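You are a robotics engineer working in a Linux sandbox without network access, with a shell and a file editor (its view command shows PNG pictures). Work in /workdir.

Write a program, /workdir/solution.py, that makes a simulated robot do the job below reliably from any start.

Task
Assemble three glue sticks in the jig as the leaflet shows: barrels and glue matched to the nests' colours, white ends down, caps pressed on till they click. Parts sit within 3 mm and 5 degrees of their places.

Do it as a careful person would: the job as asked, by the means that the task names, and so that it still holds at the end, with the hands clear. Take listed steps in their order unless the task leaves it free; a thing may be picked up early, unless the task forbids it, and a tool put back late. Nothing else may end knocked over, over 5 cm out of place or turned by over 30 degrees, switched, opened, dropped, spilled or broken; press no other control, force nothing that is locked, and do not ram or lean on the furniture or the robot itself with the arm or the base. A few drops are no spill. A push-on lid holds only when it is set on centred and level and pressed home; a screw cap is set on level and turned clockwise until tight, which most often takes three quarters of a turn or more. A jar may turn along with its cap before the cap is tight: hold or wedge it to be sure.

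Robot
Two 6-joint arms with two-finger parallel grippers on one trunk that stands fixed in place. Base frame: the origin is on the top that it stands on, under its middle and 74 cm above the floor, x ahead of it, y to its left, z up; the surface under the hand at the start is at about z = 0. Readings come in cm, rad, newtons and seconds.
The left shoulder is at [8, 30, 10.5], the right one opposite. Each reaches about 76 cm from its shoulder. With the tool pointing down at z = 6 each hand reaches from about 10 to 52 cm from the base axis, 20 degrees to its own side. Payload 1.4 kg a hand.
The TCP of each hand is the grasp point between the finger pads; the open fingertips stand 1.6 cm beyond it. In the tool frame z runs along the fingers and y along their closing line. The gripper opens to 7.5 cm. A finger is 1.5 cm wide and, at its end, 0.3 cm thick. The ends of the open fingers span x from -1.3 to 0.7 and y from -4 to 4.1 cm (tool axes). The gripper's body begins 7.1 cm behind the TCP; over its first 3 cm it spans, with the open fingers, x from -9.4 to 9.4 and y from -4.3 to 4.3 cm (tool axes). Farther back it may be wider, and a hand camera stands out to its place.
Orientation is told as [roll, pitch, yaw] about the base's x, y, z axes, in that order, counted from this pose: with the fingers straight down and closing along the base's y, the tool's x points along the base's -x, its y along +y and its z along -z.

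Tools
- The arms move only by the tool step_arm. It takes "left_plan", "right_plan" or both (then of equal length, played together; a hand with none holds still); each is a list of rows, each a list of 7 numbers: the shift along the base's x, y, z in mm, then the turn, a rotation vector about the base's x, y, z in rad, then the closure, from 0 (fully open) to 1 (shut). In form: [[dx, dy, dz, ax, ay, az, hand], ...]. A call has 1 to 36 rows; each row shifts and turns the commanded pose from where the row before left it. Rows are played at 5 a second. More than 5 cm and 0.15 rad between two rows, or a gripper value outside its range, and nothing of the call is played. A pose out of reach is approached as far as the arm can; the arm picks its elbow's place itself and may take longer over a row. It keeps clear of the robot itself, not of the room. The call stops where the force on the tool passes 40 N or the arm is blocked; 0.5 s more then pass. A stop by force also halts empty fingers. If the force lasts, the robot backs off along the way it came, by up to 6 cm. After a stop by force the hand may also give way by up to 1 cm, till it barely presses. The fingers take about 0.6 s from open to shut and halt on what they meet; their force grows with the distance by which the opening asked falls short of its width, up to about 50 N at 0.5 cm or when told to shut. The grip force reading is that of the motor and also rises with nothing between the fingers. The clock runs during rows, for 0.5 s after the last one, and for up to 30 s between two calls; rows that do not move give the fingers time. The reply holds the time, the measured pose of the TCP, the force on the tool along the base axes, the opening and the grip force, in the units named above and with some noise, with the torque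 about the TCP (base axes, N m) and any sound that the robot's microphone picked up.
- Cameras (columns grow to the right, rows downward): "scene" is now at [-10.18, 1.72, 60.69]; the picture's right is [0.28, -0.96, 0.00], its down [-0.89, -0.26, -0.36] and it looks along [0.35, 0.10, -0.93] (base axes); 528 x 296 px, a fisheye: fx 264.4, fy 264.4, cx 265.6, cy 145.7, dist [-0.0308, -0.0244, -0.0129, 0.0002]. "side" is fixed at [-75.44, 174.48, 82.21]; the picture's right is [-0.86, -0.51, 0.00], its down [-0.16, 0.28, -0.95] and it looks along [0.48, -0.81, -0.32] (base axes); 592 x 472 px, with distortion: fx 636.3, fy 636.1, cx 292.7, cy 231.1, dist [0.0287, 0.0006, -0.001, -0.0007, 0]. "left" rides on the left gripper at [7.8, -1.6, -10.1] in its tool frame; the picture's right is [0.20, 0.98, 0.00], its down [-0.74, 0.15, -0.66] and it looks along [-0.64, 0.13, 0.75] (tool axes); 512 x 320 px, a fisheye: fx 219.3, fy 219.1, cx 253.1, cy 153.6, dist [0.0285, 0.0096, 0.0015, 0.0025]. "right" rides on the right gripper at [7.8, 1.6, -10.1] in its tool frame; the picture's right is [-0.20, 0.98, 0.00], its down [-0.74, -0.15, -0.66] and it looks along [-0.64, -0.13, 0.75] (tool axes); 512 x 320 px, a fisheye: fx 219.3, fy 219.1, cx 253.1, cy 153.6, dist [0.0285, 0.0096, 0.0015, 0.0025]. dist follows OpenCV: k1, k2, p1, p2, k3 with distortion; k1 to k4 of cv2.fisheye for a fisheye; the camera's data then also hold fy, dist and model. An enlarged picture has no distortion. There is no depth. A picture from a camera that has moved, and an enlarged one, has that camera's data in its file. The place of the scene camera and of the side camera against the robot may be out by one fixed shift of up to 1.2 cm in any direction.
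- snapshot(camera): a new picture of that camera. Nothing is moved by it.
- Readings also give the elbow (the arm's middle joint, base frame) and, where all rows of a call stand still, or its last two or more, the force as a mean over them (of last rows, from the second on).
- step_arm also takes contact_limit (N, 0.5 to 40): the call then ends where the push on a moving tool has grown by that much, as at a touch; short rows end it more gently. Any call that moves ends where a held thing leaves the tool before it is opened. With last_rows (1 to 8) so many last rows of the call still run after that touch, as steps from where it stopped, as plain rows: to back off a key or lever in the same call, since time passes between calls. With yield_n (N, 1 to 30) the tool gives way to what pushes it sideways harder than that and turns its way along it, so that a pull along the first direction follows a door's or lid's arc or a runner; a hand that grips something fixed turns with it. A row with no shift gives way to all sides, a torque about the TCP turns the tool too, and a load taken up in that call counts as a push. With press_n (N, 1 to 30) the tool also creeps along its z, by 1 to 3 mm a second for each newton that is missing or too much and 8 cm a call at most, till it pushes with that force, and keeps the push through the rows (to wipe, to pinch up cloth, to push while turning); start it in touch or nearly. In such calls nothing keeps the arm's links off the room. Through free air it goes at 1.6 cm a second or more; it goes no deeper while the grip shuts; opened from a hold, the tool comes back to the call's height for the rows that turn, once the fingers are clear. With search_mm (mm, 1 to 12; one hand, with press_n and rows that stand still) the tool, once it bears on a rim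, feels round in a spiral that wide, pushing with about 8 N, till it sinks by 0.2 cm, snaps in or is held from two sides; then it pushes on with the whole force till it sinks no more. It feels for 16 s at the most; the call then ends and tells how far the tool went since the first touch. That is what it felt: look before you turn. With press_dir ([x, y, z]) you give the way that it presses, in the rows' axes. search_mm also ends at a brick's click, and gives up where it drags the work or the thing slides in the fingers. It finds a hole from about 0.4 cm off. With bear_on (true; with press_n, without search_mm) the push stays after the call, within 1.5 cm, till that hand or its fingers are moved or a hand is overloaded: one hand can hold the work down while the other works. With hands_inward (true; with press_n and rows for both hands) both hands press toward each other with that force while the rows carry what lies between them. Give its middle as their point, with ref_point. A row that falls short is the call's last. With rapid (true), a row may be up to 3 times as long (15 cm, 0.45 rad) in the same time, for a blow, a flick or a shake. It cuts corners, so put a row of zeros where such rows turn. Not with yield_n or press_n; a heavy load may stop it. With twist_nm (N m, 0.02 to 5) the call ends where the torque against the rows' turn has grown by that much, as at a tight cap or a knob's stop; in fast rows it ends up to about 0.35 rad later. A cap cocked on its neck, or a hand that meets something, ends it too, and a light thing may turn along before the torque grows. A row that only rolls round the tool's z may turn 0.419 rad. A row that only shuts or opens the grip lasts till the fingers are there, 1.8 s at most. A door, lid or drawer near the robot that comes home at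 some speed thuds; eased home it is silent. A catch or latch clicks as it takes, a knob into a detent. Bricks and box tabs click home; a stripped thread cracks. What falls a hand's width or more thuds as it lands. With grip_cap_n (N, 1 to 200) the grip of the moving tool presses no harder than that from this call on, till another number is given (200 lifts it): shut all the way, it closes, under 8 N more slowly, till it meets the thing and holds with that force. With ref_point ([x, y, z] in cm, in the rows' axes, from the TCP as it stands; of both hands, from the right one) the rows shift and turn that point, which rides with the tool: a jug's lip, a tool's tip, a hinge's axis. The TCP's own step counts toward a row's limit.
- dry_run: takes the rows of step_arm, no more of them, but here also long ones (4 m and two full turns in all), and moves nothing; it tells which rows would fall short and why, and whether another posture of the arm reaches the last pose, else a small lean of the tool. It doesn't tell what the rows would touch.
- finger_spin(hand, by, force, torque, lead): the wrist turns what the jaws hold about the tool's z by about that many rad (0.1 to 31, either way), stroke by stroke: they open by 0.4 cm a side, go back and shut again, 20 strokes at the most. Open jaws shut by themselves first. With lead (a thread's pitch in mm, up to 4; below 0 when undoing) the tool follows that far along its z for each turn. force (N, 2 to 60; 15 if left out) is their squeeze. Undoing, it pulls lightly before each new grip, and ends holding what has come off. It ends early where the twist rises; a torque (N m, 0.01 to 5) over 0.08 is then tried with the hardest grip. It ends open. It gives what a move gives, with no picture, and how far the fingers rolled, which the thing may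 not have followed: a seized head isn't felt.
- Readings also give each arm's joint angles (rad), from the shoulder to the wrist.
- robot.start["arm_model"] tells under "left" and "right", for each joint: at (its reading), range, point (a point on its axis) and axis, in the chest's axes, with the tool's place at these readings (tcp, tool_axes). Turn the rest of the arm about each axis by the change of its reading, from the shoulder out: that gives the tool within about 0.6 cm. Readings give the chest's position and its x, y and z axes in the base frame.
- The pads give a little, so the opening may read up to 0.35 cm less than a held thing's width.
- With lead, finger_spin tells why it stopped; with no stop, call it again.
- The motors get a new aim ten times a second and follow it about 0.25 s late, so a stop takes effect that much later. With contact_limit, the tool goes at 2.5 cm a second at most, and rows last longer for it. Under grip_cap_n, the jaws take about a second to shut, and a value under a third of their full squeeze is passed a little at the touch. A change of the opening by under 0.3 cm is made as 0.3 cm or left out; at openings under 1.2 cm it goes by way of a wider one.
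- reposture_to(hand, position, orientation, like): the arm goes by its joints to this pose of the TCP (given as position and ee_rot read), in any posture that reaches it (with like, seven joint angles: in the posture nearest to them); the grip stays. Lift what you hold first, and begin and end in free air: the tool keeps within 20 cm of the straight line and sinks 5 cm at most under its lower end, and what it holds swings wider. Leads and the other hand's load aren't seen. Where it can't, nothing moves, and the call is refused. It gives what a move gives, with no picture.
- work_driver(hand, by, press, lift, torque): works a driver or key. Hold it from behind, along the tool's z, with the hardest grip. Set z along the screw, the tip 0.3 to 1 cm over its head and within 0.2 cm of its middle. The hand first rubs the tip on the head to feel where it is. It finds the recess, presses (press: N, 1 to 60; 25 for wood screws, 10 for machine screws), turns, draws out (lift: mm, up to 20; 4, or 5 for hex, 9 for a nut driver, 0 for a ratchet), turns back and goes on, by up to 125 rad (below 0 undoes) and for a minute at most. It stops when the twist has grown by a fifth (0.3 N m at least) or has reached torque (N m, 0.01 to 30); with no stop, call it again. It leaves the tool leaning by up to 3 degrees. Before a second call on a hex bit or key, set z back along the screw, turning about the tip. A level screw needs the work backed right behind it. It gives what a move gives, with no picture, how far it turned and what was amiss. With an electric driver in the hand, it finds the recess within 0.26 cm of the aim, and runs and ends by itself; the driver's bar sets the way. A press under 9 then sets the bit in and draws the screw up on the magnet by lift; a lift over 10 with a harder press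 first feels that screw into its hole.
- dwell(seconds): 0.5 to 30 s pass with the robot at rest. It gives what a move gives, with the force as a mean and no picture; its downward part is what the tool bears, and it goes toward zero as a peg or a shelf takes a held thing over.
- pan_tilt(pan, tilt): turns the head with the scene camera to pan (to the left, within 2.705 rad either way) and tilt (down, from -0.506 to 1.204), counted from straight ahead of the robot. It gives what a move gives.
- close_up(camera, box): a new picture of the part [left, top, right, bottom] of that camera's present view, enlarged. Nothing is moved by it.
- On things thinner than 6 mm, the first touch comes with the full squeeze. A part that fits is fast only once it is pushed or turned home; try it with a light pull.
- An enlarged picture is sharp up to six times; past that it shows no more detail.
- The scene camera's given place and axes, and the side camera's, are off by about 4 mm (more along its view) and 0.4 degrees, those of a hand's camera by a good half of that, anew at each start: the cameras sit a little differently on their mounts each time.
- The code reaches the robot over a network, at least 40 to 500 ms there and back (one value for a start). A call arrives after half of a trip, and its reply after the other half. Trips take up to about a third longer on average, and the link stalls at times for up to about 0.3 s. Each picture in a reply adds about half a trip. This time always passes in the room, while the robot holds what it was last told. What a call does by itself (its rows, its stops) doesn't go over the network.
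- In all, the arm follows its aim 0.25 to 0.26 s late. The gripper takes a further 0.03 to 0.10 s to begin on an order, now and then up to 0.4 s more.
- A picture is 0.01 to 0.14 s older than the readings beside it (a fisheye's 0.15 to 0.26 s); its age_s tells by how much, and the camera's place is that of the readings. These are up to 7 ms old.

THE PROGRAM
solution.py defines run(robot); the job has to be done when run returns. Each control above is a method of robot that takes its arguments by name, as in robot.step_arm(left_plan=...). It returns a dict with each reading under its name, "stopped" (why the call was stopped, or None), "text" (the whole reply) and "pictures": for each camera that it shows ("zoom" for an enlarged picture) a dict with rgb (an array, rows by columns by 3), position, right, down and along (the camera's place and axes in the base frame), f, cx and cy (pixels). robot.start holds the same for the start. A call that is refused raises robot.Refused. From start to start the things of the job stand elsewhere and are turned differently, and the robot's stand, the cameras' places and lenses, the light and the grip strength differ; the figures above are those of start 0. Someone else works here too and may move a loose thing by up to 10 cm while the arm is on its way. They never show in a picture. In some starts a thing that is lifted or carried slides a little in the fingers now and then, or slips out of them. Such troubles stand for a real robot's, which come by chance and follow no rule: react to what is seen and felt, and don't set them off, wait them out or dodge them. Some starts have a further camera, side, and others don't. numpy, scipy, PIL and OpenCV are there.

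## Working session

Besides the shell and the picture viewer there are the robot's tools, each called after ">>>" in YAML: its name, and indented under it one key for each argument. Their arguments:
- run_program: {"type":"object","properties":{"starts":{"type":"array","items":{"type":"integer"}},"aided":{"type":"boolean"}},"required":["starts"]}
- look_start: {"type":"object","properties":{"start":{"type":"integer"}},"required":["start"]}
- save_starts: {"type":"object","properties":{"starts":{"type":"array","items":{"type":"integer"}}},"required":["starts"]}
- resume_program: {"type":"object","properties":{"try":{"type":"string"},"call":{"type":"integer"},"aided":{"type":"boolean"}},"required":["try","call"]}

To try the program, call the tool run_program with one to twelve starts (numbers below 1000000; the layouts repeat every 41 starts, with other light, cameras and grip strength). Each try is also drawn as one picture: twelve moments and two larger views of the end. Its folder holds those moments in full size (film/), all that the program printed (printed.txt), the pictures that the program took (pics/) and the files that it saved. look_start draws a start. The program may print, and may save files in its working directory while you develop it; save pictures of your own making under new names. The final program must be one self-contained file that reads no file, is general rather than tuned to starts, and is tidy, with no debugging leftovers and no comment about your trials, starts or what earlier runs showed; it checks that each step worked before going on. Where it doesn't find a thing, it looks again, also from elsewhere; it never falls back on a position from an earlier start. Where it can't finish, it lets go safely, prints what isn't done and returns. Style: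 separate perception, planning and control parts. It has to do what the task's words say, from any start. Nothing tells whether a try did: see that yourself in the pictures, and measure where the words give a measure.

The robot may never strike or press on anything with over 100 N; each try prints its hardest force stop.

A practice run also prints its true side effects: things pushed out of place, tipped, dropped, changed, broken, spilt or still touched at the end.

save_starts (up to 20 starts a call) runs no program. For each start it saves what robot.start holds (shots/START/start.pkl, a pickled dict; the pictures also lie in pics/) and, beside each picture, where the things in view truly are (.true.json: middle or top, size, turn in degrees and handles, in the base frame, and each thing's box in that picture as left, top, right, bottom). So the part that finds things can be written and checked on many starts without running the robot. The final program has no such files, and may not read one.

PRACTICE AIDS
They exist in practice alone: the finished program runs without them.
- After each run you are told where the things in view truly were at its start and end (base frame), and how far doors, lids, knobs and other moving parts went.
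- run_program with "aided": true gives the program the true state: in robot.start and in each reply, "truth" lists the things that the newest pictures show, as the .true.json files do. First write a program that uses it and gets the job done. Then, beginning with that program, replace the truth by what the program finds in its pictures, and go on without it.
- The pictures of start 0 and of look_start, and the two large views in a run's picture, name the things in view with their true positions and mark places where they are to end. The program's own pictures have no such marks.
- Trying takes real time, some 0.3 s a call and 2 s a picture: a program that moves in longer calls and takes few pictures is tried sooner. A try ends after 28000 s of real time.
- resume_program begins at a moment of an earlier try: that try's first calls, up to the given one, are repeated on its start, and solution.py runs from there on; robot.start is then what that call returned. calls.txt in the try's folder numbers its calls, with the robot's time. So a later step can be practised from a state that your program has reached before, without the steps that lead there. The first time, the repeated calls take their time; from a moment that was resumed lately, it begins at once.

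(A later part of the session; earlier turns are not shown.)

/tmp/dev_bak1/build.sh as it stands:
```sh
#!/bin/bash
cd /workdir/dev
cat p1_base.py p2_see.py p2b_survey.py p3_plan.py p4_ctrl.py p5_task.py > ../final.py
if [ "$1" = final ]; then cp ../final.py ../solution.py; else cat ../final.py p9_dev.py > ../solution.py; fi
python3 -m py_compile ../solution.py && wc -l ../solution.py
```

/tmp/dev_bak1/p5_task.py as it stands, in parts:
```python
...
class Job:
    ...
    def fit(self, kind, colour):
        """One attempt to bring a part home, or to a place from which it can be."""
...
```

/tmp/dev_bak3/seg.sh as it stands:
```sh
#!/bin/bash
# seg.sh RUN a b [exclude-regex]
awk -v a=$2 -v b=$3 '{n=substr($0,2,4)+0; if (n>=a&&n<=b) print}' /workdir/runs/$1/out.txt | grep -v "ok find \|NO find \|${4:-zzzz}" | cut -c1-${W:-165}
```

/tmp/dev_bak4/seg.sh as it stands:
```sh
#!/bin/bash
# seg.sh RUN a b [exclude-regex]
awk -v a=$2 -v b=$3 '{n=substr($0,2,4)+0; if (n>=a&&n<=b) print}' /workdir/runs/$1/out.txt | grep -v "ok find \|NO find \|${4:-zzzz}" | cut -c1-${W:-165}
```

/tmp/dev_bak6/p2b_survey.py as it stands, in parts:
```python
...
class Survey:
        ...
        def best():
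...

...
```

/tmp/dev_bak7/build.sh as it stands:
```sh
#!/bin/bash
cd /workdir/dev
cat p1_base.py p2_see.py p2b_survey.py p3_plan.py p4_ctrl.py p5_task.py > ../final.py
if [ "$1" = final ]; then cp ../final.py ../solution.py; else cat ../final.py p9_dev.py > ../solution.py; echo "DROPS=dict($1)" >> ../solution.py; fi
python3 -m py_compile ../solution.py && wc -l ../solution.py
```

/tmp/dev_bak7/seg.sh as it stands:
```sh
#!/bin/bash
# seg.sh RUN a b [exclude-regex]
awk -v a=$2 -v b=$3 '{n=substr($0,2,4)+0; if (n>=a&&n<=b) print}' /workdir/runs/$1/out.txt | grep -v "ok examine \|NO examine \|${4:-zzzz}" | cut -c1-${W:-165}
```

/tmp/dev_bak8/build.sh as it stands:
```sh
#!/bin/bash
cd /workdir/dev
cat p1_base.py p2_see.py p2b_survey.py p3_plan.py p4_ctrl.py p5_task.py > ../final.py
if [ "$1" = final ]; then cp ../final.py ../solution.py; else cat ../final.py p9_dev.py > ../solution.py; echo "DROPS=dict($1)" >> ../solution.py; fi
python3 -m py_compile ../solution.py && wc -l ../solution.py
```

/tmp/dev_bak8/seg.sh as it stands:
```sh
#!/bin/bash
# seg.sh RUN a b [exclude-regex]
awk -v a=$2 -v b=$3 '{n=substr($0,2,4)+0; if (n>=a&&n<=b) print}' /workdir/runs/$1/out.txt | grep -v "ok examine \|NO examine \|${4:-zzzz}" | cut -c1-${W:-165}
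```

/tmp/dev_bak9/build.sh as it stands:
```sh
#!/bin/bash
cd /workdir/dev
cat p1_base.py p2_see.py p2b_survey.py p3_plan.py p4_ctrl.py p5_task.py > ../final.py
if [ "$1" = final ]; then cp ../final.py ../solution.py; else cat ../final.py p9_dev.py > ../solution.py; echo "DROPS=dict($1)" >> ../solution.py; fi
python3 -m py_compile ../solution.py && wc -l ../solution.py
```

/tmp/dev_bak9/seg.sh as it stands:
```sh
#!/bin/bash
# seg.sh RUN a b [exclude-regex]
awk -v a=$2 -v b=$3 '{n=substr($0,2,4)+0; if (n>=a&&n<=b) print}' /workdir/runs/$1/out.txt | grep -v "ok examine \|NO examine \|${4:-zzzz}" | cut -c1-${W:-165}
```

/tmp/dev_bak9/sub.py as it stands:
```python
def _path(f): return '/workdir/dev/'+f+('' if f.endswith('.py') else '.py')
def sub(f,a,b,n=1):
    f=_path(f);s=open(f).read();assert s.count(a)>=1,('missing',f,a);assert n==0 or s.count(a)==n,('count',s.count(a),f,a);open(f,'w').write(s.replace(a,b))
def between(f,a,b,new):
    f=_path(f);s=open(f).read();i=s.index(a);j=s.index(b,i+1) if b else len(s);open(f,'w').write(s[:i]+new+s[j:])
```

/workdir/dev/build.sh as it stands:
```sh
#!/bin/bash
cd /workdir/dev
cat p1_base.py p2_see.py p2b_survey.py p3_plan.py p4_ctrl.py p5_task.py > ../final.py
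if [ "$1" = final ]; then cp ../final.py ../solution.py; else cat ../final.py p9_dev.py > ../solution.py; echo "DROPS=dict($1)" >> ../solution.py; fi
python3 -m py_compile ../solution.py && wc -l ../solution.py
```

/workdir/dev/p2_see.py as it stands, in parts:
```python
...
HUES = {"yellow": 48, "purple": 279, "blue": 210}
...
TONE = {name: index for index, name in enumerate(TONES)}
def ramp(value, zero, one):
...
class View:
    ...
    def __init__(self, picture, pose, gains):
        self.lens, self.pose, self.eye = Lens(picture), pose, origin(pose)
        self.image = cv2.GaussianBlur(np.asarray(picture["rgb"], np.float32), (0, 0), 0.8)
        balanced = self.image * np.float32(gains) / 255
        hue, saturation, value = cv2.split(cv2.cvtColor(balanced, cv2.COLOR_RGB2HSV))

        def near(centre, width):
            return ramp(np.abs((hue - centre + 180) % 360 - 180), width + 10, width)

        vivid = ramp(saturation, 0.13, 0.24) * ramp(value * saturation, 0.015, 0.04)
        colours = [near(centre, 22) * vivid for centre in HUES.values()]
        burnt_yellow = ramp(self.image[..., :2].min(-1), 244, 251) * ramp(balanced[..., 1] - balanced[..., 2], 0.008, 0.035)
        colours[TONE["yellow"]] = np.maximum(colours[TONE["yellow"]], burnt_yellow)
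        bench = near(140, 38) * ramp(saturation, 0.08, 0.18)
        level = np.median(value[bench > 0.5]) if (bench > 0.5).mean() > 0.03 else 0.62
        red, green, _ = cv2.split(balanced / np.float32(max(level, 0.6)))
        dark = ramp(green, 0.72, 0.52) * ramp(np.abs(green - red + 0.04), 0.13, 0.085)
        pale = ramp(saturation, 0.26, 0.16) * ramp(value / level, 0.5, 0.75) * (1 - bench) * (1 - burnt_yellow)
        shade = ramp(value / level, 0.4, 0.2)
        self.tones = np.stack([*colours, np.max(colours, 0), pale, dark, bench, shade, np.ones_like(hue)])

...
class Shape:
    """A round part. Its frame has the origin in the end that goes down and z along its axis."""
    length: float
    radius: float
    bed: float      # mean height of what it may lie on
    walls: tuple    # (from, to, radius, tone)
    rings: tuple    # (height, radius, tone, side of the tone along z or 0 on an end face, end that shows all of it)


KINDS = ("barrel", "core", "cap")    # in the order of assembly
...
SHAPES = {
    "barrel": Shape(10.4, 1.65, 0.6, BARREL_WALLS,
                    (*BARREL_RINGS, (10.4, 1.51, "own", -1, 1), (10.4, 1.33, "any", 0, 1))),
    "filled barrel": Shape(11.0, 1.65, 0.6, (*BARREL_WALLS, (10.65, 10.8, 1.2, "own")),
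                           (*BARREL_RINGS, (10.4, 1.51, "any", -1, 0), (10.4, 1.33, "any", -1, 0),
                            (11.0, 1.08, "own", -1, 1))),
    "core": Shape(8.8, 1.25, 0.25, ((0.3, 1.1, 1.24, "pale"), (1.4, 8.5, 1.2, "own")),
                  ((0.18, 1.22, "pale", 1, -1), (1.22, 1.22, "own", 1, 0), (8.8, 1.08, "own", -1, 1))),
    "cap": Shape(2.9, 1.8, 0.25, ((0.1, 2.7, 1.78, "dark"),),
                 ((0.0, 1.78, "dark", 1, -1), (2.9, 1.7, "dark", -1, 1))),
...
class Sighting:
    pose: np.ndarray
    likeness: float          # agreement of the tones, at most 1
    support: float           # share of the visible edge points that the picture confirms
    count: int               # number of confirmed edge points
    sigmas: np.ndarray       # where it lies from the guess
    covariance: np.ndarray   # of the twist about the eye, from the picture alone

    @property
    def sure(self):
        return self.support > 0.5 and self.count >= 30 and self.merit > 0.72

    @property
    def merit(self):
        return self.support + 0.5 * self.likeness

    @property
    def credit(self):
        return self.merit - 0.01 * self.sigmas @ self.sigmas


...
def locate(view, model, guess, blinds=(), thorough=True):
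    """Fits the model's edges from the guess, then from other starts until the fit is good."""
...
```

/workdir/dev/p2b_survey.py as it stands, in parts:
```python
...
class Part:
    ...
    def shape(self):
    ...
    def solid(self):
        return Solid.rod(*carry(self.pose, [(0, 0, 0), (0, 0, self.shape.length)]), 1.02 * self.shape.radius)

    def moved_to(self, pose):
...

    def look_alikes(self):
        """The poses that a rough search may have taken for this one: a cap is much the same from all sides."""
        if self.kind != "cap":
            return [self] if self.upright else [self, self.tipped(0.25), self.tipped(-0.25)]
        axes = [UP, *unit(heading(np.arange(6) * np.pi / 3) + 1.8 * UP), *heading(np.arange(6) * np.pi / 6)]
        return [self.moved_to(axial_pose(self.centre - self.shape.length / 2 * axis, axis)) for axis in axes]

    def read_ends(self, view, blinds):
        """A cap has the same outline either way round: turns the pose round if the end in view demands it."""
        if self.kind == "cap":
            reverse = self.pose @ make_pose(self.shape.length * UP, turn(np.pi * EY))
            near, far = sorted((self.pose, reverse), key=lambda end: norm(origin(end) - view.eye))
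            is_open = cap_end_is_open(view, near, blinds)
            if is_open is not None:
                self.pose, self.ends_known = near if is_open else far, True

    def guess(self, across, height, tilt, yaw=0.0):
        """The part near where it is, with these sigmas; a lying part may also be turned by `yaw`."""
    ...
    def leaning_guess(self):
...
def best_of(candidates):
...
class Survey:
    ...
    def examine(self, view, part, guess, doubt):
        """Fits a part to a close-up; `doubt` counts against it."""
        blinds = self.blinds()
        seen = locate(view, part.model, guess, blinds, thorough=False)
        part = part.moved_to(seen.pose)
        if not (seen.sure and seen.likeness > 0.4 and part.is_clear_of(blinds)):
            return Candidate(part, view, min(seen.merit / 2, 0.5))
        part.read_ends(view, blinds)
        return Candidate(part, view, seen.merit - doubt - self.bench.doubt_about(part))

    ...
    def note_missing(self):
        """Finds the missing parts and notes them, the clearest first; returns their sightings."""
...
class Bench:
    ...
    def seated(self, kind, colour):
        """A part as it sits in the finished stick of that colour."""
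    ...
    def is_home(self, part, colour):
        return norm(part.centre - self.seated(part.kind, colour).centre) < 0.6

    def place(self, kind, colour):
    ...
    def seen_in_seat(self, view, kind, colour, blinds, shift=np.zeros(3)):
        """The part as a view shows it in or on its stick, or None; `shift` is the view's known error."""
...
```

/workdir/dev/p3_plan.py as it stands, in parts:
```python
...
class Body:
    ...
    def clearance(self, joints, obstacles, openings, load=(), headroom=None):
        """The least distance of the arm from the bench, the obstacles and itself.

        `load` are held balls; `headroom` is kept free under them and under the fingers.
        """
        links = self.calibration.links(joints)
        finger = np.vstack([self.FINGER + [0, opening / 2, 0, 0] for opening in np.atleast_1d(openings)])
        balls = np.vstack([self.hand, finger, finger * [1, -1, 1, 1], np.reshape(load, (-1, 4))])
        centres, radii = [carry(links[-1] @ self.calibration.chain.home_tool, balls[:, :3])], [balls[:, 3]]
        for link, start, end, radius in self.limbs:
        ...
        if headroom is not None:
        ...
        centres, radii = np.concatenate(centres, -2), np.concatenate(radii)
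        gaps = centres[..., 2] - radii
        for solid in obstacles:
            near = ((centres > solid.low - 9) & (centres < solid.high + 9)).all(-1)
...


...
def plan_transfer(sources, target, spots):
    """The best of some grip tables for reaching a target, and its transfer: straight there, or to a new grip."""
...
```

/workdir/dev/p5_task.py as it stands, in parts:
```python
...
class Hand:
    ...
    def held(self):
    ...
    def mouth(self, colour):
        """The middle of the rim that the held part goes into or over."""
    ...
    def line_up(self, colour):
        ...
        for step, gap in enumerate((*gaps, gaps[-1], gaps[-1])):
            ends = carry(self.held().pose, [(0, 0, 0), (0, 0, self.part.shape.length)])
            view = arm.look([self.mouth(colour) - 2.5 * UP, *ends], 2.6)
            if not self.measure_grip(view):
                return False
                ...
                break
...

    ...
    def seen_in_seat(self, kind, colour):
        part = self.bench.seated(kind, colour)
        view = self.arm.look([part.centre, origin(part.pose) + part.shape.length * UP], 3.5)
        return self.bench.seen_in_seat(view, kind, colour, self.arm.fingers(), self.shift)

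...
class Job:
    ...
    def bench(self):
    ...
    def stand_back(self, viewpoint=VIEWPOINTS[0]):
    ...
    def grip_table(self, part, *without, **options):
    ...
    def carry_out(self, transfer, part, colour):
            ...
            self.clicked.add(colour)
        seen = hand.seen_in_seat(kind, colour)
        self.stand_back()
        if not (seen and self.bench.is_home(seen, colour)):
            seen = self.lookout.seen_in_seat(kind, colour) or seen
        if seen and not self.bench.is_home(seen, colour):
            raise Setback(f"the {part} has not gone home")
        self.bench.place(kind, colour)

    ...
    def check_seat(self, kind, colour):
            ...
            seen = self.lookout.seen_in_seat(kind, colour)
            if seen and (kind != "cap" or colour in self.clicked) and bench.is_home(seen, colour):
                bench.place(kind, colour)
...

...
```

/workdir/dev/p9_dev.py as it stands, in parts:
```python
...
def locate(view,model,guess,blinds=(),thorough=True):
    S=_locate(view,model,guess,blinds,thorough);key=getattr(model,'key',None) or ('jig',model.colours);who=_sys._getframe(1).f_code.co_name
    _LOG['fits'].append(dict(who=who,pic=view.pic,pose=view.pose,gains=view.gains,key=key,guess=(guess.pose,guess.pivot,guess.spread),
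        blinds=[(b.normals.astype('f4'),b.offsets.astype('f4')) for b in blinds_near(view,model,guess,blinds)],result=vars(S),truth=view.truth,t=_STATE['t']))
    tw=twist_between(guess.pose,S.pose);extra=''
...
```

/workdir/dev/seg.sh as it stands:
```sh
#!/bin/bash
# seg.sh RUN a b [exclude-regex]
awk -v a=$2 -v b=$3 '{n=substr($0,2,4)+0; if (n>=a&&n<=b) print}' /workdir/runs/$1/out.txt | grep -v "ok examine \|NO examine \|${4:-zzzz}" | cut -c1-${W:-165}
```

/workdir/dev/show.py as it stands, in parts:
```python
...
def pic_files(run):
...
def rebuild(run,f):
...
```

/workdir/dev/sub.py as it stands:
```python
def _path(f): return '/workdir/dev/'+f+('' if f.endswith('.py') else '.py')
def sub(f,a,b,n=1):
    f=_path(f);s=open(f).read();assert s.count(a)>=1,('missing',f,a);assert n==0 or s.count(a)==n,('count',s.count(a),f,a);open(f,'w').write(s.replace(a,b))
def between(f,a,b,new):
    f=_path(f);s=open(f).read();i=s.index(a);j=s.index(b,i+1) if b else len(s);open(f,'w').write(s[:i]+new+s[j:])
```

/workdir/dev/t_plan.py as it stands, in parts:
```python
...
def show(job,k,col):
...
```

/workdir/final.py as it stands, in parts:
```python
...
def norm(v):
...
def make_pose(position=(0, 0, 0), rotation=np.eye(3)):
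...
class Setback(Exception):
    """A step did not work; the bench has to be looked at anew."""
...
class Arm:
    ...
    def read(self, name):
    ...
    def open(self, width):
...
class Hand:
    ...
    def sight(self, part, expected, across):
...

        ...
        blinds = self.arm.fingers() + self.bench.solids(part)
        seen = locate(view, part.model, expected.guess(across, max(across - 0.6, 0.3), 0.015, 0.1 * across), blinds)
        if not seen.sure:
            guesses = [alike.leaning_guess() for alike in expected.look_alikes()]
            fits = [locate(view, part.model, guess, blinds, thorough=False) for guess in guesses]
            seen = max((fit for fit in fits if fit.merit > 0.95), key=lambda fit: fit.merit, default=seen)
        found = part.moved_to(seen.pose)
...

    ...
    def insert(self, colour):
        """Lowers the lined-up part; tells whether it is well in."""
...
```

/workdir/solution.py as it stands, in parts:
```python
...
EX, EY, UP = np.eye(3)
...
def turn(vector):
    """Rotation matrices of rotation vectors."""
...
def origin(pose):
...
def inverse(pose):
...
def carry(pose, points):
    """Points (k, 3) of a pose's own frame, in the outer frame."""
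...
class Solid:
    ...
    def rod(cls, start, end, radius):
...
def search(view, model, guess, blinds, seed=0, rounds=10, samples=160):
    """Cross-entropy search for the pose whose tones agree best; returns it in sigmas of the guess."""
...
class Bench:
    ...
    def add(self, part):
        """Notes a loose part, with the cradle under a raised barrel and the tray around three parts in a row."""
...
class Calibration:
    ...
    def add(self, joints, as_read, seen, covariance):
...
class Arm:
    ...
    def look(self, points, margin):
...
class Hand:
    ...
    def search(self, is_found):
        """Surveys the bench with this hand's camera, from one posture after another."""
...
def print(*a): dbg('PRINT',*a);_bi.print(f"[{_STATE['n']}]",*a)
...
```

```bash
cd /workdir; python3 - <<'E'
exec(open('/workdir/dev/sub.py').read())
sub('p2_see.py',' * (1 - bench) * (1 - burnt_yellow)\n',' * (1 - bench)\n')
E
V=1 python3 dev/t_hand.py 031_start152:6:barrel:yellow 2>&1 | tail -1 | cut -c1-130
(timeout 520 python3 dev/t_glare.py 0 > /tmp/r1.txt 2>&1 &) ; timeout 520 python3 dev/t_glare.py 1 > /tmp/r2.txt 2>&1; sleep 15; cat /tmp/r1.txt /tmp/r2.txt | cut -c1-200 | head -40
```

```text
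  -> 1.24 (array([29.23,  2.73,  2.61]), array([ 1.,  0., -0.]))
149 mean change [0.02 0.01 0.  ]
031_start152 28 examine barrel yellow -0.11 -0.01 0.0 False
173 mean change [0.03 0.02 0.01]
```

```bash
cd /workdir; dev/build.sh final; python3 - <<'E'
import ast,re,collections
s=open('/workdir/solution.py').read();t=ast.parse(s)
words=collections.Counter(re.findall(r'[A-Za-z_]\w*',re.sub(r'#.*','',s)))
names=set()
for n in ast.walk(t):
    if isinstance(n,(ast.FunctionDef,ast.ClassDef)): names.add(n.name)
    if isinstance(n,ast.Name) and isinstance(n.ctx,ast.Store): names.add(n.id)
    if isinstance(n,ast.Attribute) and isinstance(n.ctx,ast.Store): names.add(n.attr)
    if isinstance(n,ast.alias): names.add(n.asname or n.name)
print('once only:',[n for n in names if words[n]<2])
for f in ast.walk(t):
    if isinstance(f,ast.FunctionDef):
        loads={n.id for n in ast.walk(f) if isinstance(n,ast.Name) and isinstance(n.ctx,ast.Load)}
        st={n.id for n in ast.walk(f) if isinstance(n,ast.Name) and isinstance(n.ctx,ast.Store)}|{a.arg for a in f.args.args}
        u=st-loads-{'_','self','cls'}
        if u: print(f.name,'unused',u)
L=s.split('\n');print('long',[(i+1,len(l)) for i,l in enumerate(L) if len(l)>120])
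print([l.strip()[:110] for l in L if re.search(r'\b(trial|run \d|start \d|earlier run|truth|debug|TODO|open\(|pickle)\b',l)])
print([l.strip()[:100] for l in L if 'print(' in l])
E
```

```text
2177 ../solution.py
once only: ['run', '__str__']
probes unused {'eye'}
probes unused {'eye'}
long [(196, 124), (383, 125), (419, 122), (822, 121), (854, 123), (1176, 121), (1279, 124), (1302, 121), (1725, 122), (1748, 124), (2082, 121), (2144, 124), (2165, 123)]
['def open(self, width):', 'self.arm.open(transfer.opening)', 'arm.open(transfer.opening)', 'self.arm.open(HANDLING[self.part.kind].opening)']
['print(f"Setback: {setback}")', 'print(f"Not done: {\', \'.join(undone)}." if undone else "All three glue sticks are assembled.")', 'print(f"Cannot go on: {setback}")']
```

```bash
cd /workdir; awk 'length>120{print FILENAME":"FNR": "$0}' dev/p[1-5]*.py
```

```text
dev/p2_see.py:54:         burnt_yellow = ramp(self.image[..., :2].min(-1), 244, 251) * ramp(balanced[..., 1] - balanced[..., 2], 0.008, 0.035)
dev/p2_see.py:241:             pieces += silhouette(make_pose(nest * EY), viewpoint, self.FLOOR + 0.3, self.RIM - 0.2, self.RADIUS, TONE["any"])
dev/p2_see.py:277:         side = (0, 0), (self.LEAN * self.HEIGHT, self.HEIGHT), (self.LEAN * self.HEIGHT + 2, self.HEIGHT), (self.DEPTH, 0)
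dev/p2b_survey.py:234:             yield best_of(self.examine(rough.view, part, part.leaning_guess(), 0.1) for part in rough.part.look_alikes())
dev/p2b_survey.py:266:         doubtful = [seen for seen in self.note_missing() if seen.merit < self.FAIR or self.share_in_view(seen.part) < 0.75]
dev/p3_plan.py:201:             gaps[near] = np.minimum(gaps[near], solid.distance(centres[near]) - np.broadcast_to(radii, near.shape)[near])
dev/p3_plan.py:304:         cost[usable] = np.where(gap > -0.15, 2 * ramp(gap, 1.6, 0) ** 2 + 2 * ramp(margin, 0.4, 0) ** 2 + 8 * tight, np.inf)
dev/p3_plan.py:327:         ways = [[raised(poses[usable], share * rise) @ make_pose(rotation=turn(share * lean * EY)) for share in (0.5, 1)]
dev/p5_task.py:84:                 arm.calibration.add(arm.joints, arm.camera_as_read, jig @ inverse(seen.pose) @ view.pose, seen.covariance)
dev/p5_task.py:107:         view = self.arm.look(carry(expected.pose, [(0, 0, 0), (0, 0, part.shape.length)]), part.shape.radius + 2.5 * across)
dev/p5_task.py:441:             source, transfer = plan_transfer(sources, self.grip_table(inside, *under, in_jig=True), self.lookout.staging)
dev/p5_task.py:503:             due = [colour for colour in setbacks if setbacks[colour] < self.SETBACKS and (kind, colour) not in bench.placed]
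dev/p5_task.py:524:         undone = [f"the {kind} of the {colour} stick" for colour in HUES for kind in KINDS if (kind, colour) not in placed]
```

```bash
cd /workdir; python3 - <<'E'
exec(open('/workdir/dev/sub.py').read())
sub('p2_see.py','''        burnt_yellow = ramp(self.image[..., :2].min(-1), 244, 251) * ramp(balanced[..., 1] - balanced[..., 2], 0.008, 0.035)
        colours[TONE["yellow"]] = np.maximum(colours[TONE["yellow"]], burnt_yellow)
''','''        burnt_out, lack_of_blue = ramp(self.image[..., :2].min(-1), 244, 251), balanced[..., 1] - balanced[..., 2]
        colours[TONE["yellow"]] = np.maximum(colours[TONE["yellow"]], burnt_out * ramp(lack_of_blue, 0.008, 0.035))
''')
sub('p2_see.py','''self.RIM - 0.2, self.RADIUS, TONE["any"])''','''self.RIM - 0.2, self.RADIUS,
                                 TONE["any"])''')
sub('p2_see.py','''        side = (0, 0), (self.LEAN * self.HEIGHT, self.HEIGHT), (self.LEAN * self.HEIGHT + 2, self.HEIGHT), (self.DEPTH, 0)
''','''        ridge = self.LEAN * self.HEIGHT
        side = (0, 0), (ridge, self.HEIGHT), (ridge + 2, self.HEIGHT), (self.DEPTH, 0)
''')
sub('p2b_survey.py','''            yield best_of(self.examine(rough.view, part, part.leaning_guess(), 0.1) for part in rough.part.look_alikes())
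''','''            alikes = rough.part.look_alikes()
            yield best_of(self.examine(rough.view, part, part.leaning_guess(), 0.1) for part in alikes)
''')
sub('p2b_survey.py','''self.note_missing() if seen.merit <''','''self.note_missing()
                    if seen.merit <''')
sub('p2b_survey.py','''    @property
    def upright(self):''','''    @property
    def ends(self):
        return carry(self.pose, [(0, 0, 0), (0, 0, self.shape.length)])

    @property
    def upright(self):''')
sub('p2b_survey.py','''Solid.rod(*carry(self.pose, [(0, 0, 0), (0, 0, self.shape.length)]), 1.02''','''Solid.rod(*self.ends, 1.02''')
sub('p3_plan.py','''        gaps = centres[..., 2] - radii
''','''        gaps, radii = centres[..., 2] - radii, np.broadcast_to(radii, centres.shape[:-1])
''')
sub('p3_plan.py','''np.broadcast_to(radii, near.shape)[near])''','''radii[near])''')
sub('p3_plan.py','''        cost[usable] = np.where(gap > -0.15, 2 * ramp(gap, 1.6, 0) ** 2 + 2 * ramp(margin, 0.4, 0) ** 2 + 8 * tight, np.inf)
''','''        unease = 2 * ramp(gap, 1.6, 0) ** 2 + 2 * ramp(margin, 0.4, 0) ** 2 + 8 * tight
        cost[usable] = np.where(gap > -0.15, unease, np.inf)
''')
sub('p3_plan.py','''turn(share * lean * EY)) for share in (0.5, 1)]
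                for lean in leans]''','''turn(share * lean * EY))
                 for share in (0.5, 1)] for lean in leans]''')
sub('p5_task.py','''                arm.calibration.add(arm.joints, arm.camera_as_read, jig @ inverse(seen.pose) @ view.pose, seen.covariance)
''','''                true_camera = jig @ inverse(seen.pose) @ view.pose
                arm.calibration.add(arm.joints, arm.camera_as_read, true_camera, seen.covariance)
''')
sub('p5_task.py','''self.arm.look(carry(expected.pose, [(0, 0, 0), (0, 0, part.shape.length)]), part''','''self.arm.look(expected.ends, part''')
sub('p5_task.py','''            ends = carry(self.held().pose, [(0, 0, 0), (0, 0, self.part.shape.length)])
            view = arm.look([self.mouth(colour) - 2.5 * UP, *ends], 2.6)
''','''            view = arm.look([self.mouth(colour) - 2.5 * UP, *self.held().ends], 2.6)
''')
sub('p5_task.py','''self.arm.look([part.centre, origin(part.pose) + part.shape.length * UP], 3.5)''','''self.arm.look([part.centre, part.ends[1]], 3.5)''')
sub('p5_task.py','''            source, transfer = plan_transfer(sources, self.grip_table(inside, *under, in_jig=True), self.lookout.staging)
''','''            target = self.grip_table(inside, *under, in_jig=True)
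            source, transfer = plan_transfer(sources, target, self.lookout.staging)
''')
sub('p5_task.py','''            due = [colour for colour in setbacks if setbacks[colour] < self.SETBACKS and (kind, colour) not in bench.placed]
''','''            due = [colour for colour, count in setbacks.items()
                   if count < self.SETBACKS and (kind, colour) not in bench.placed]
''')
sub('p5_task.py','''for colour in HUES for kind in KINDS if (kind, colour) not in placed]''','''for colour in HUES for kind in KINDS
                  if (kind, colour) not in placed]''')
E
dev/build.sh final; awk 'length>120' solution.py | wc -l
python3 - <<'E'
import glob,re,collections
C=collections.Counter()
for f in sorted(glob.glob('/workdir/runs/0[23][0-9]_start*/out.txt')):
    if int(f.split('/')[-2][:3])<22: continue
    L=open(f).read().split('\n')
    for i,l in enumerate(L):
        m=re.search(r'\] place (\w+)',l)
        if m:
            prev=[];j=i-1
            while 'seen_in_seat' in L[j] or '>>' in L[j]:
                if 'seen_in_seat' in L[j]:
                    sup=float(re.search(r'sup ([\d.]+)',L[j]).group(1));prev.append(' ok ' in L[j] and sup>(0.75 if m.group(1)=='core' else 0.55))
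                j-=1
            k='unseen' if not any(prev) else 'hand' if prev[-1] and len(prev)==1 else 'head';C[m.group(1),k]+=1
            if k=='unseen': print(f.split('/')[-2],l[:40],[re.search(r'like.*?n \d+',x).group(0) for x in L[j+1:i] if 'like' in x])
print(sorted(C.items()))
E
```

```text
2189 ../solution.py
0
023_start130 [ 472   800] place core blue ['like 0.00 sup 0.35 n 18', 'like 0.00 sup 0.44 n 22']
023_start136 [ 424   627] place core blue ['like -0.07 sup 0.33 n 17', 'like -0.07 sup 0.40 n 21']
028_start156 [ 842  1356] place core yellow ['like 0.26 sup 0.75 n 64']
[(('barrel', 'hand'), 220), (('cap', 'hand'), 194), (('cap', 'head'), 1), (('core', 'hand'), 192), (('core', 'head'), 12), (('core', 'unseen'), 3)]
```

```bash
cd /workdir; W=200 dev/seg.sh 023_start130 462 473 'settle\|find_in' | tail -7; W=200 dev/seg.sh 023_start136 415 425 'settle\|find_in' | tail -6; grep -h "survey" runs/023_start136/out.txt | awk -F'[][]' '$2+0>380 && $2+0<430' | cut -c1-260 | tail -2
```

```text
[ 466   794] lower core insert short 0.04 off [ 0.01 -0.08  0.04] F [-1.1  0.5  0.2]
[ 469   796]   NO seen_in_seat core blue like 0.00 sup 0.35 n 18 d [-0.01 -0.06 -0.01] 0.2deg centre [27.97  1.66  7.86] tilt 0.2 true [27.9, 2.6, 7.8] 180
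[ 472   800]   NO seen_in_seat core blue like 0.00 sup 0.44 n 22 d [-0.    0.06 -0.08] 0.3deg centre [28.24  1.58  7.72] tilt 0.3 true [27.9, 2.6, 7.8] 180
[ 472   800] place core blue
[ 473   800] survey leaflet [49.06 16.86  0.91] spots 17 cap [ 29.2 -25.    1.8]; cap [ 31.4 -19.4   1.7]; cap [ 33.6 -13.8   1.7]; yellow core [ 2.4 16.4  1.5]
[ 473   800] choose_transfer yellow core [ 2.41 16.41  1.45] left cost 4.3 stage (array([40.17, 33.43,  1.25]), array([-0., -1.,  0.]), 0)
[ 418   620] lower core insert short -1.04 off [-0.09  0.22 -1.04] F [ 1.4 -1.7  0.6]
[ 421   622]   NO seen_in_seat core blue like -0.07 sup 0.33 n 17 d [ 0.05 -0.03  0.01] 0.2deg centre [28.41  2.96  7.9 ] tilt 0.2 true [28.0, 2.5, 7.8] 180
[ 424   627]   NO seen_in_seat core blue like -0.07 sup 0.40 n 21 d [0.02 0.01 0.09] 0.0deg centre [28.22  2.96  7.89] tilt 0.0 true [28.0, 2.5, 7.8] 180
[ 424   627] place core blue
[ 425   627] survey leaflet [48.87  3.77  0.57] spots 22 cap [ 35.4 -26.5   1.7]; cap [ 36.3 -18.5   1.7]; cap [ 34.6 -21.7   1.7]
[ 425   627] survey leaflet [48.87  3.77  0.57] spots 22 cap [ 35.4 -26.5   1.7]; cap [ 36.3 -18.5   1.7]; cap [ 34.6 -21.7   1.7]
```

```bash
cd /workdir; python3 - <<'E'
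import glob,re,collections,numpy as np
R=collections.defaultdict(list)
for f in sorted(glob.glob('/workdir/runs/0[23][0-9]_start*/out.txt')):
    if int(f.split('/')[-2][:3])<22: continue
    L=open(f).read().split('\n')
    for i,l in enumerate(L):
        m=re.search(r'\] place (\w+) (\w+)',l)
        if m:
            prev=[];j=i-1
            while 'seen_in_seat' in L[j] or '>>' in L[j]:
                if 'seen_in_seat' in L[j]: prev.insert(0,[float(x) for x in re.search(r'like (\S+) sup ([\d.]+) n (\d+)',L[j]).groups()]+[int(L[j][1:5])])
                j-=1
            if prev: R[m.group(1)].append(prev[0][:3])
            if len(prev)>1: print(f.split('/')[-2],m.group(1),m.group(2),prev)
for k,v in R.items(): print(k,np.percentile(v,[0,2,10,50],axis=0).T.round(2).tolist())
E
```

```text
023_start123 core blue [[0.31, 0.68, 19.0, 405], [0.47, 0.96, 50.0, 408]]
023_start123 core yellow [[0.51, 0.77, 17.0, 511], [0.51, 0.87, 45.0, 514]]
023_start129 core blue [[0.0, 0.42, 20.0, 411], [0.47, 0.9, 45.0, 414]]
023_start130 core blue [[0.0, 0.35, 18.0, 469], [0.0, 0.44, 22.0, 472]]
023_start136 core blue [[-0.07, 0.33, 17.0, 421], [-0.07, 0.4, 21.0, 424]]
024_start124 core blue [[0.25, 0.16, 8.0, 388], [0.47, 0.96, 49.0, 391]]
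024_start129 core yellow [[0.2, 0.44, 22.0, 377], [0.51, 0.9, 45.0, 380]]
026_start137 core blue [[0.48, 0.51, 26.0, 485], [0.54, 0.98, 51.0, 488]]
028_start152 core blue [[0.0, 0.5, 1.0, 436], [0.46, 0.96, 50.0, 439]]
028_start153 core blue [[0.54, 0.6, 31.0, 335], [0.47, 0.92, 46.0, 338]]
028_start154 core blue [[0.0, 1.0, 11.0, 272], [0.53, 0.98, 51.0, 275]]
028_start156 core blue [[-0.13, 0.92, 12.0, 884], [0.53, 0.9, 47.0, 887]]
028_start159 cap yellow [[-0.02, 0.71, 53.0, 582], [0.44, 0.78, 64.0, 585]]
029_start165 core blue [[0.33, 0.67, 63.0, 204], [0.51, 0.98, 49.0, 207]]
031_start152 core yellow [[0.18, 0.46, 24.0, 353], [0.22, 0.9, 47.0, 356]]
barrel [[0.33, 0.46, 0.68, 0.8], [0.67, 0.71, 0.81, 0.92], [89.0, 94.0, 107.0, 121.0]]
core [[-0.21, -0.09, 0.17, 0.54], [0.16, 0.44, 0.89, 0.94], [1.0, 17.0, 45.0, 49.0]]
cap [[-0.31, -0.03, 0.32, 0.66], [0.65, 0.69, 0.73, 0.83], [48.0, 51.0, 54.0, 67.0]]
```

```bash
cd /workdir; python3 - <<'E'
exec(open('/workdir/dev/sub.py').read())
sub('p5_task.py','''        seen = hand.seen_in_seat(kind, colour)
        self.stand_back()
        if not (seen and self.bench.is_home(seen, colour)):
            seen = self.lookout.seen_in_seat(kind, colour) or seen
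        if seen and not self.bench.is_home(seen, colour):
            raise Setback(f"the {part} has not gone home")
''','''        is_home = self.bench.is_home(hand.seen_in_seat(kind, colour), colour)
        self.stand_back()
        if not (is_home or self.bench.is_home(self.lookout.seen_in_seat(kind, colour), colour)):
            raise Setback(f"the {part} is not seen in its place")
''')
sub('p5_task.py','''if seen and (kind != "cap" or colour in self.clicked) and bench.is_home(seen, colour):''','''if bench.is_home(seen, colour) and (kind != "cap" or colour in self.clicked):''')
sub('p2b_survey.py','''        return norm(part.centre - self.seated(part.kind, colour).centre) < 0.6
''','''        return part is not None and norm(part.centre - self.seated(part.kind, colour).centre) < 0.6
''')
E
for r in 023_start130 023_start136; do grep "core blue\|blue core\|DROP" runs/$r/out.txt | grep -v "survey\|find_in\|find_mouth\|seen_in" | cut -c1-175 | sed 's/ d \[[^]]*\]//' | tail -9; echo; done; ls runs/023_start130
```

```text
[ 434   760]   ok sight core blue like 0.74 sup 0.71 n 108 1.5deg centre [40.47 28.4   1.21] tilt 88.5 true [40.5, 28.4, 1.2] 90
[ 436   761]   ok sight core blue like 0.74 sup 0.70 n 106 0.5deg centre [40.47 28.39  1.24] tilt 89.0 true [40.5, 28.4, 1.2] 90
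[ 441   769]   ok measure_grip core blue like 0.71 sup 0.62 n 63 1.0deg centre [40.36 28.34  6.13] tilt 90.2 true [40.4, 28.5, 6.1] 90
[ 441   769] take left blue core cost 3.2 w 2.32 gamma 71 in_tool [5.33 0.07 2.31]
[ 443   774]   ok measure_grip core blue like 0.73 sup 0.71 n 78 2.4deg centre [28.51  1.7  17.86] tilt 1.4 true [28.5, 2.6, 19.0] 179
[ 444   774]   ok measure_grip core blue like 0.73 sup 0.71 n 78 0.2deg centre [28.53  1.7  17.85] tilt 1.6 true [28.5, 2.6, 19.0] 179
[ 451   780]   ok measure_grip core blue like 0.78 sup 0.67 n 74 0.3deg centre [27.88  1.65 17.59] tilt 0.8 true [27.7, 2.4, 18.7] 179
[ 460   787]   ok measure_grip core blue like 0.72 sup 0.67 n 73 0.1deg centre [28.    1.75 16.8 ] tilt 0.9 true [27.9, 2.5, 18.0] 179
[ 472   800] place core blue

[ 383   583]   ok sight core blue like 0.82 sup 0.77 n 117 4.0deg centre [21.61 12.67  2.18] tilt 96.1 true [20.2, 12.6, 1.9] 81
[ 388   591]   ok measure_grip core blue like 0.88 sup 0.71 n 78 0.7deg centre [20.83 12.72  7.22] tilt 95.2 true [19.4, 12.6, 7.0] 81
[ 388   591] take left blue core cost 2.4 w 2.31 gamma 64 in_tool [5.18 0.09 2.96]
[ 390   598]   ok measure_grip core blue like 0.83 sup 0.71 n 85 1.0deg centre [28.02  3.18 18.45] tilt 2.0 true [27.5, 2.5, 19.6] 175
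[ 391   598]   ok measure_grip core blue like 0.81 sup 0.69 n 84 0.1deg centre [28.02  3.19 18.45] tilt 2.1 true [27.5, 2.5, 19.5] 175
[ 400   605]   ok measure_grip core blue like 0.78 sup 0.68 n 79 0.9deg centre [28.52  3.08 17.75] tilt 0.7 true [28.0, 2.5, 18.8] 177
[ 405   609]   ok measure_grip core blue like 0.68 sup 0.70 n 78 1.1deg centre [28.36  3.11 16.58] tilt 0.5 true [28.0, 2.5, 17.7] 177
[ 409   612]   ok measure_grip core blue like 0.70 sup 0.70 n 83 0.4deg centre [28.38  2.97 16.5 ] tilt 0.4 true [28.0, 2.4, 17.6] 177
[ 424   627] place core blue

calls.txt
film.png
log.pkl
out.txt
printed.txt
solution.py
```

```bash
cd /workdir; python3 - <<'E'
exec(open('/workdir/dev/sub.py').read())
sub('p2b_survey.py','''    def look_alikes(self):
''','''    def end_for_end(self):
        """The part turned round, with its coloured stretch where it was."""
        return self.moved_to(self.pose @ make_pose((self.shape.length + self.shape.white) * UP, turn(np.pi * EY)))

    def look_alikes(self):
''')
sub('p2b_survey.py','''            reverse = self.pose @ make_pose(self.shape.length * UP, turn(np.pi * EY))
            near, far = sorted((self.pose, reverse), key=lambda end: norm(origin(end) - view.eye))
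''','''            near, far = sorted((self.pose, self.end_for_end().pose), key=lambda end: norm(origin(end) - view.eye))
''')
sub('p2_see.py','''    bed: float      # mean height of what it may lie on
''','''    white: float    # length of its white end
    bed: float      # mean height of what it may lie on
''')
sub('p2_see.py','Shape(10.4, 1.65, 0.6,','Shape(10.4, 1.65, 1.41, 0.6,')
sub('p2_see.py','Shape(11.0, 1.65, 0.6,','Shape(11.0, 1.65, 1.41, 0.6,')
sub('p2_see.py','Shape(8.8, 1.25, 0.25,','Shape(8.8, 1.25, 1.22, 0.25,')
sub('p2_see.py','Shape(2.9, 1.8, 0.25,','Shape(2.9, 1.8, 0.0, 0.25,')
E
cat > dev/t_rev.py <<'E'
# merit of the logged fit of a lying core/barrel against its end-for-end fit
exec(open('/workdir/dev/show.py').read().split("if __name__")[0])
rows=[]
for run in sorted(glob.glob('/workdir/runs/0[23]*_start*'))[int(sys.argv[1])::2]:
    if not os.path.exists(run+'/pics') or not os.path.exists(run+'/log.pkl'): continue
    L=pickle.load(open(run+'/log.pkl','rb'));P=pic_files(run);cnt={};best={}
    for f in L['fits']:
        S=Sighting(**f['result']);k=(f['pic'][1],f['key'])
        if f['who'] in('examine','sight') and f['key'][0] in('core','barrel') and S.sure and S.merit>0.95 and f['pic'][1]<len(P) and (k not in best or S.merit>best[k][1].merit): best[k]=f,S
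    for f,S in best.values():
        p=Part(*f['key'],S.pose);c=(f['who'],p.kind)
        T=[t for t in f['truth'] or [] if t['name'].endswith(p.kind) and t['name'].startswith(p.colour) and norm(np.array(t['centre'])-p.centre)<2.5 and 45<t['tilt']<135]
        if p.upright or not T or cnt.get(c,0)>(1 if p.kind=='barrel' else 9): continue
        cnt[c]=cnt.get(c,0)+1;v,m,g,bl=rebuild(run,f);N=locate(v,m,p.end_for_end().guess(0.3,0.2,0.012),bl,thorough=False)
        back=Part(*f['key'],N.pose).end_for_end();B=locate(v,m,back.guess(0.3,0.2,0.012),bl,thorough=False)
        rows.append((run[-12:],f['pic'][0],f['who'],p.kind,p.colour,round(S.merit,2),round(N.merit,2),round(B.merit,2),round(S.support,2),round(N.support,2)))
for c in sorted({r[2:4] for r in rows}):
    R=np.array([r[5:] for r in rows if r[2:4]==c]);print(c,len(R),'margin',np.percentile(R[:,0]-R[:,1],[0,5,50]).round(2),'way back',np.percentile(R[:,2]-R[:,1],[0,5,50]).round(2),'reversed support max',R[:,4].max(),'merit max',R[:,1].max())
for r in rows:
    if min(r[5],r[7])-r[6]<0.1: print(*r)
E
(timeout 520 python3 dev/t_rev.py 0 > /tmp/r1.txt 2>&1 &) ; timeout 520 python3 dev/t_rev.py 1 > /tmp/r2.txt 2>&1; sleep 15; cat /tmp/r1.txt /tmp/r2.txt | cut -c1-200 | head -40
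```

```text
('examine', 'barrel') 42 margin [0.41 0.43 0.59] way back [0.41 0.43 0.59] reversed support max 0.46 merit max 0.85
('examine', 'core') 5 margin [0.1  0.13 0.42] way back [0.1  0.13 0.45] reversed support max 0.74 merit max 1.17
('sight', 'barrel') 42 margin [0.5  0.52 0.68] way back [0.5  0.53 0.67] reversed support max 0.41 merit max 0.84
('sight', 'core') 16 margin [0.21 0.24 0.34] way back [0.21 0.24 0.34] reversed support max 0.7 merit max 1.17
('examine', 'barrel') 42 margin [0.32 0.34 0.54] way back [0.43 0.46 0.61] reversed support max 0.45 merit max 0.78
('examine', 'core') 9 margin [-0.02  0.04  0.29] way back [-0.02  0.05  0.32] reversed support max 1.0 merit max 1.44
('sight', 'barrel') 42 margin [0.59 0.61 0.67] way back [0.59 0.6  0.68] reversed support max 0.42 merit max 0.75
('sight', 'core') 14 margin [0.28 0.28 0.35] way back [0.21 0.25 0.34] reversed support max 0.74 merit max 1.11
028_start155 269 examine core blue 1.42 1.44 1.42 0.95 1.0
```

```bash
cd /workdir; python3 - <<'E'
exec(open('/workdir/dev/sub.py').read())
sub('p2b_survey.py','''    def read_ends(self, view, blinds):
''','''    def sighted_in(self, view, guess, blinds, thorough=True):
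        """Fits the part to a view; lying, it is also tried with its white end the other way."""
        seen = locate(view, self.model, guess, blinds, thorough)
        if not (seen.sure and self.shape.white) or self.upright:
            return seen
        reverse = self.moved_to(seen.pose).end_for_end().guess(0.3, 0.2, 0.012)
        return max(seen, locate(view, self.model, reverse, blinds, thorough=False), key=lambda fit: fit.merit)

    def read_ends(self, view, blinds):
''')
sub('p2b_survey.py','''        seen = locate(view, part.model, guess, blinds, thorough=False)
        part = part.moved_to(seen.pose)
''','''        seen = part.sighted_in(view, guess, blinds, thorough=False)
        part = part.moved_to(seen.pose)
''')
sub('p5_task.py','''        seen = locate(view, part.model, expected.guess(across, max(across - 0.6, 0.3), 0.015, 0.1 * across), blinds)
''','''        seen = expected.sighted_in(view, expected.guess(across, max(across - 0.6, 0.3), 0.015, 0.1 * across), blinds)
''')
sub('p5_task.py','''            guesses = [alike.leaning_guess() for alike in expected.look_alikes()]
            fits = [locate(view, part.model, guess, blinds, thorough=False) for guess in guesses]
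''','''            fits = [alike.sighted_in(view, alike.leaning_guess(), blinds, False) for alike in expected.look_alikes()]
''')
sub('p9_dev.py','''who=_sys._getframe(1).f_code.co_name
''','''who=_sys._getframe(1).f_code.co_name
    if who=='sighted_in': who=_sys._getframe(2).f_code.co_name
''')
E
dev/build.sh final; awk 'length>120' solution.py | wc -l; timeout 500 python3 dev/t_reg.py 031_start152 031_start165 | cut -c1-300; cp final.py /tmp/final_v2.py
```

```text
2198 ../solution.py
0
031_start152 views 3 of 3 unclear 1 missing [] 75s | yellow core [ 11.5 -49.2   4.7] 1.36; purple core [  9.3 -54.7   4.9] 1.18; blue core [ 13.6 -43.6   4.7] 1.37
031_start165 views 3 of 3 unclear 2 missing [] 125s | yellow core [ 10.5 -46.8   4.6] 1.19; blue core [ 12.9 -41.3   4.6] 1.24; yellow core [ 12.3 -48.4   2.6] 0.96
```

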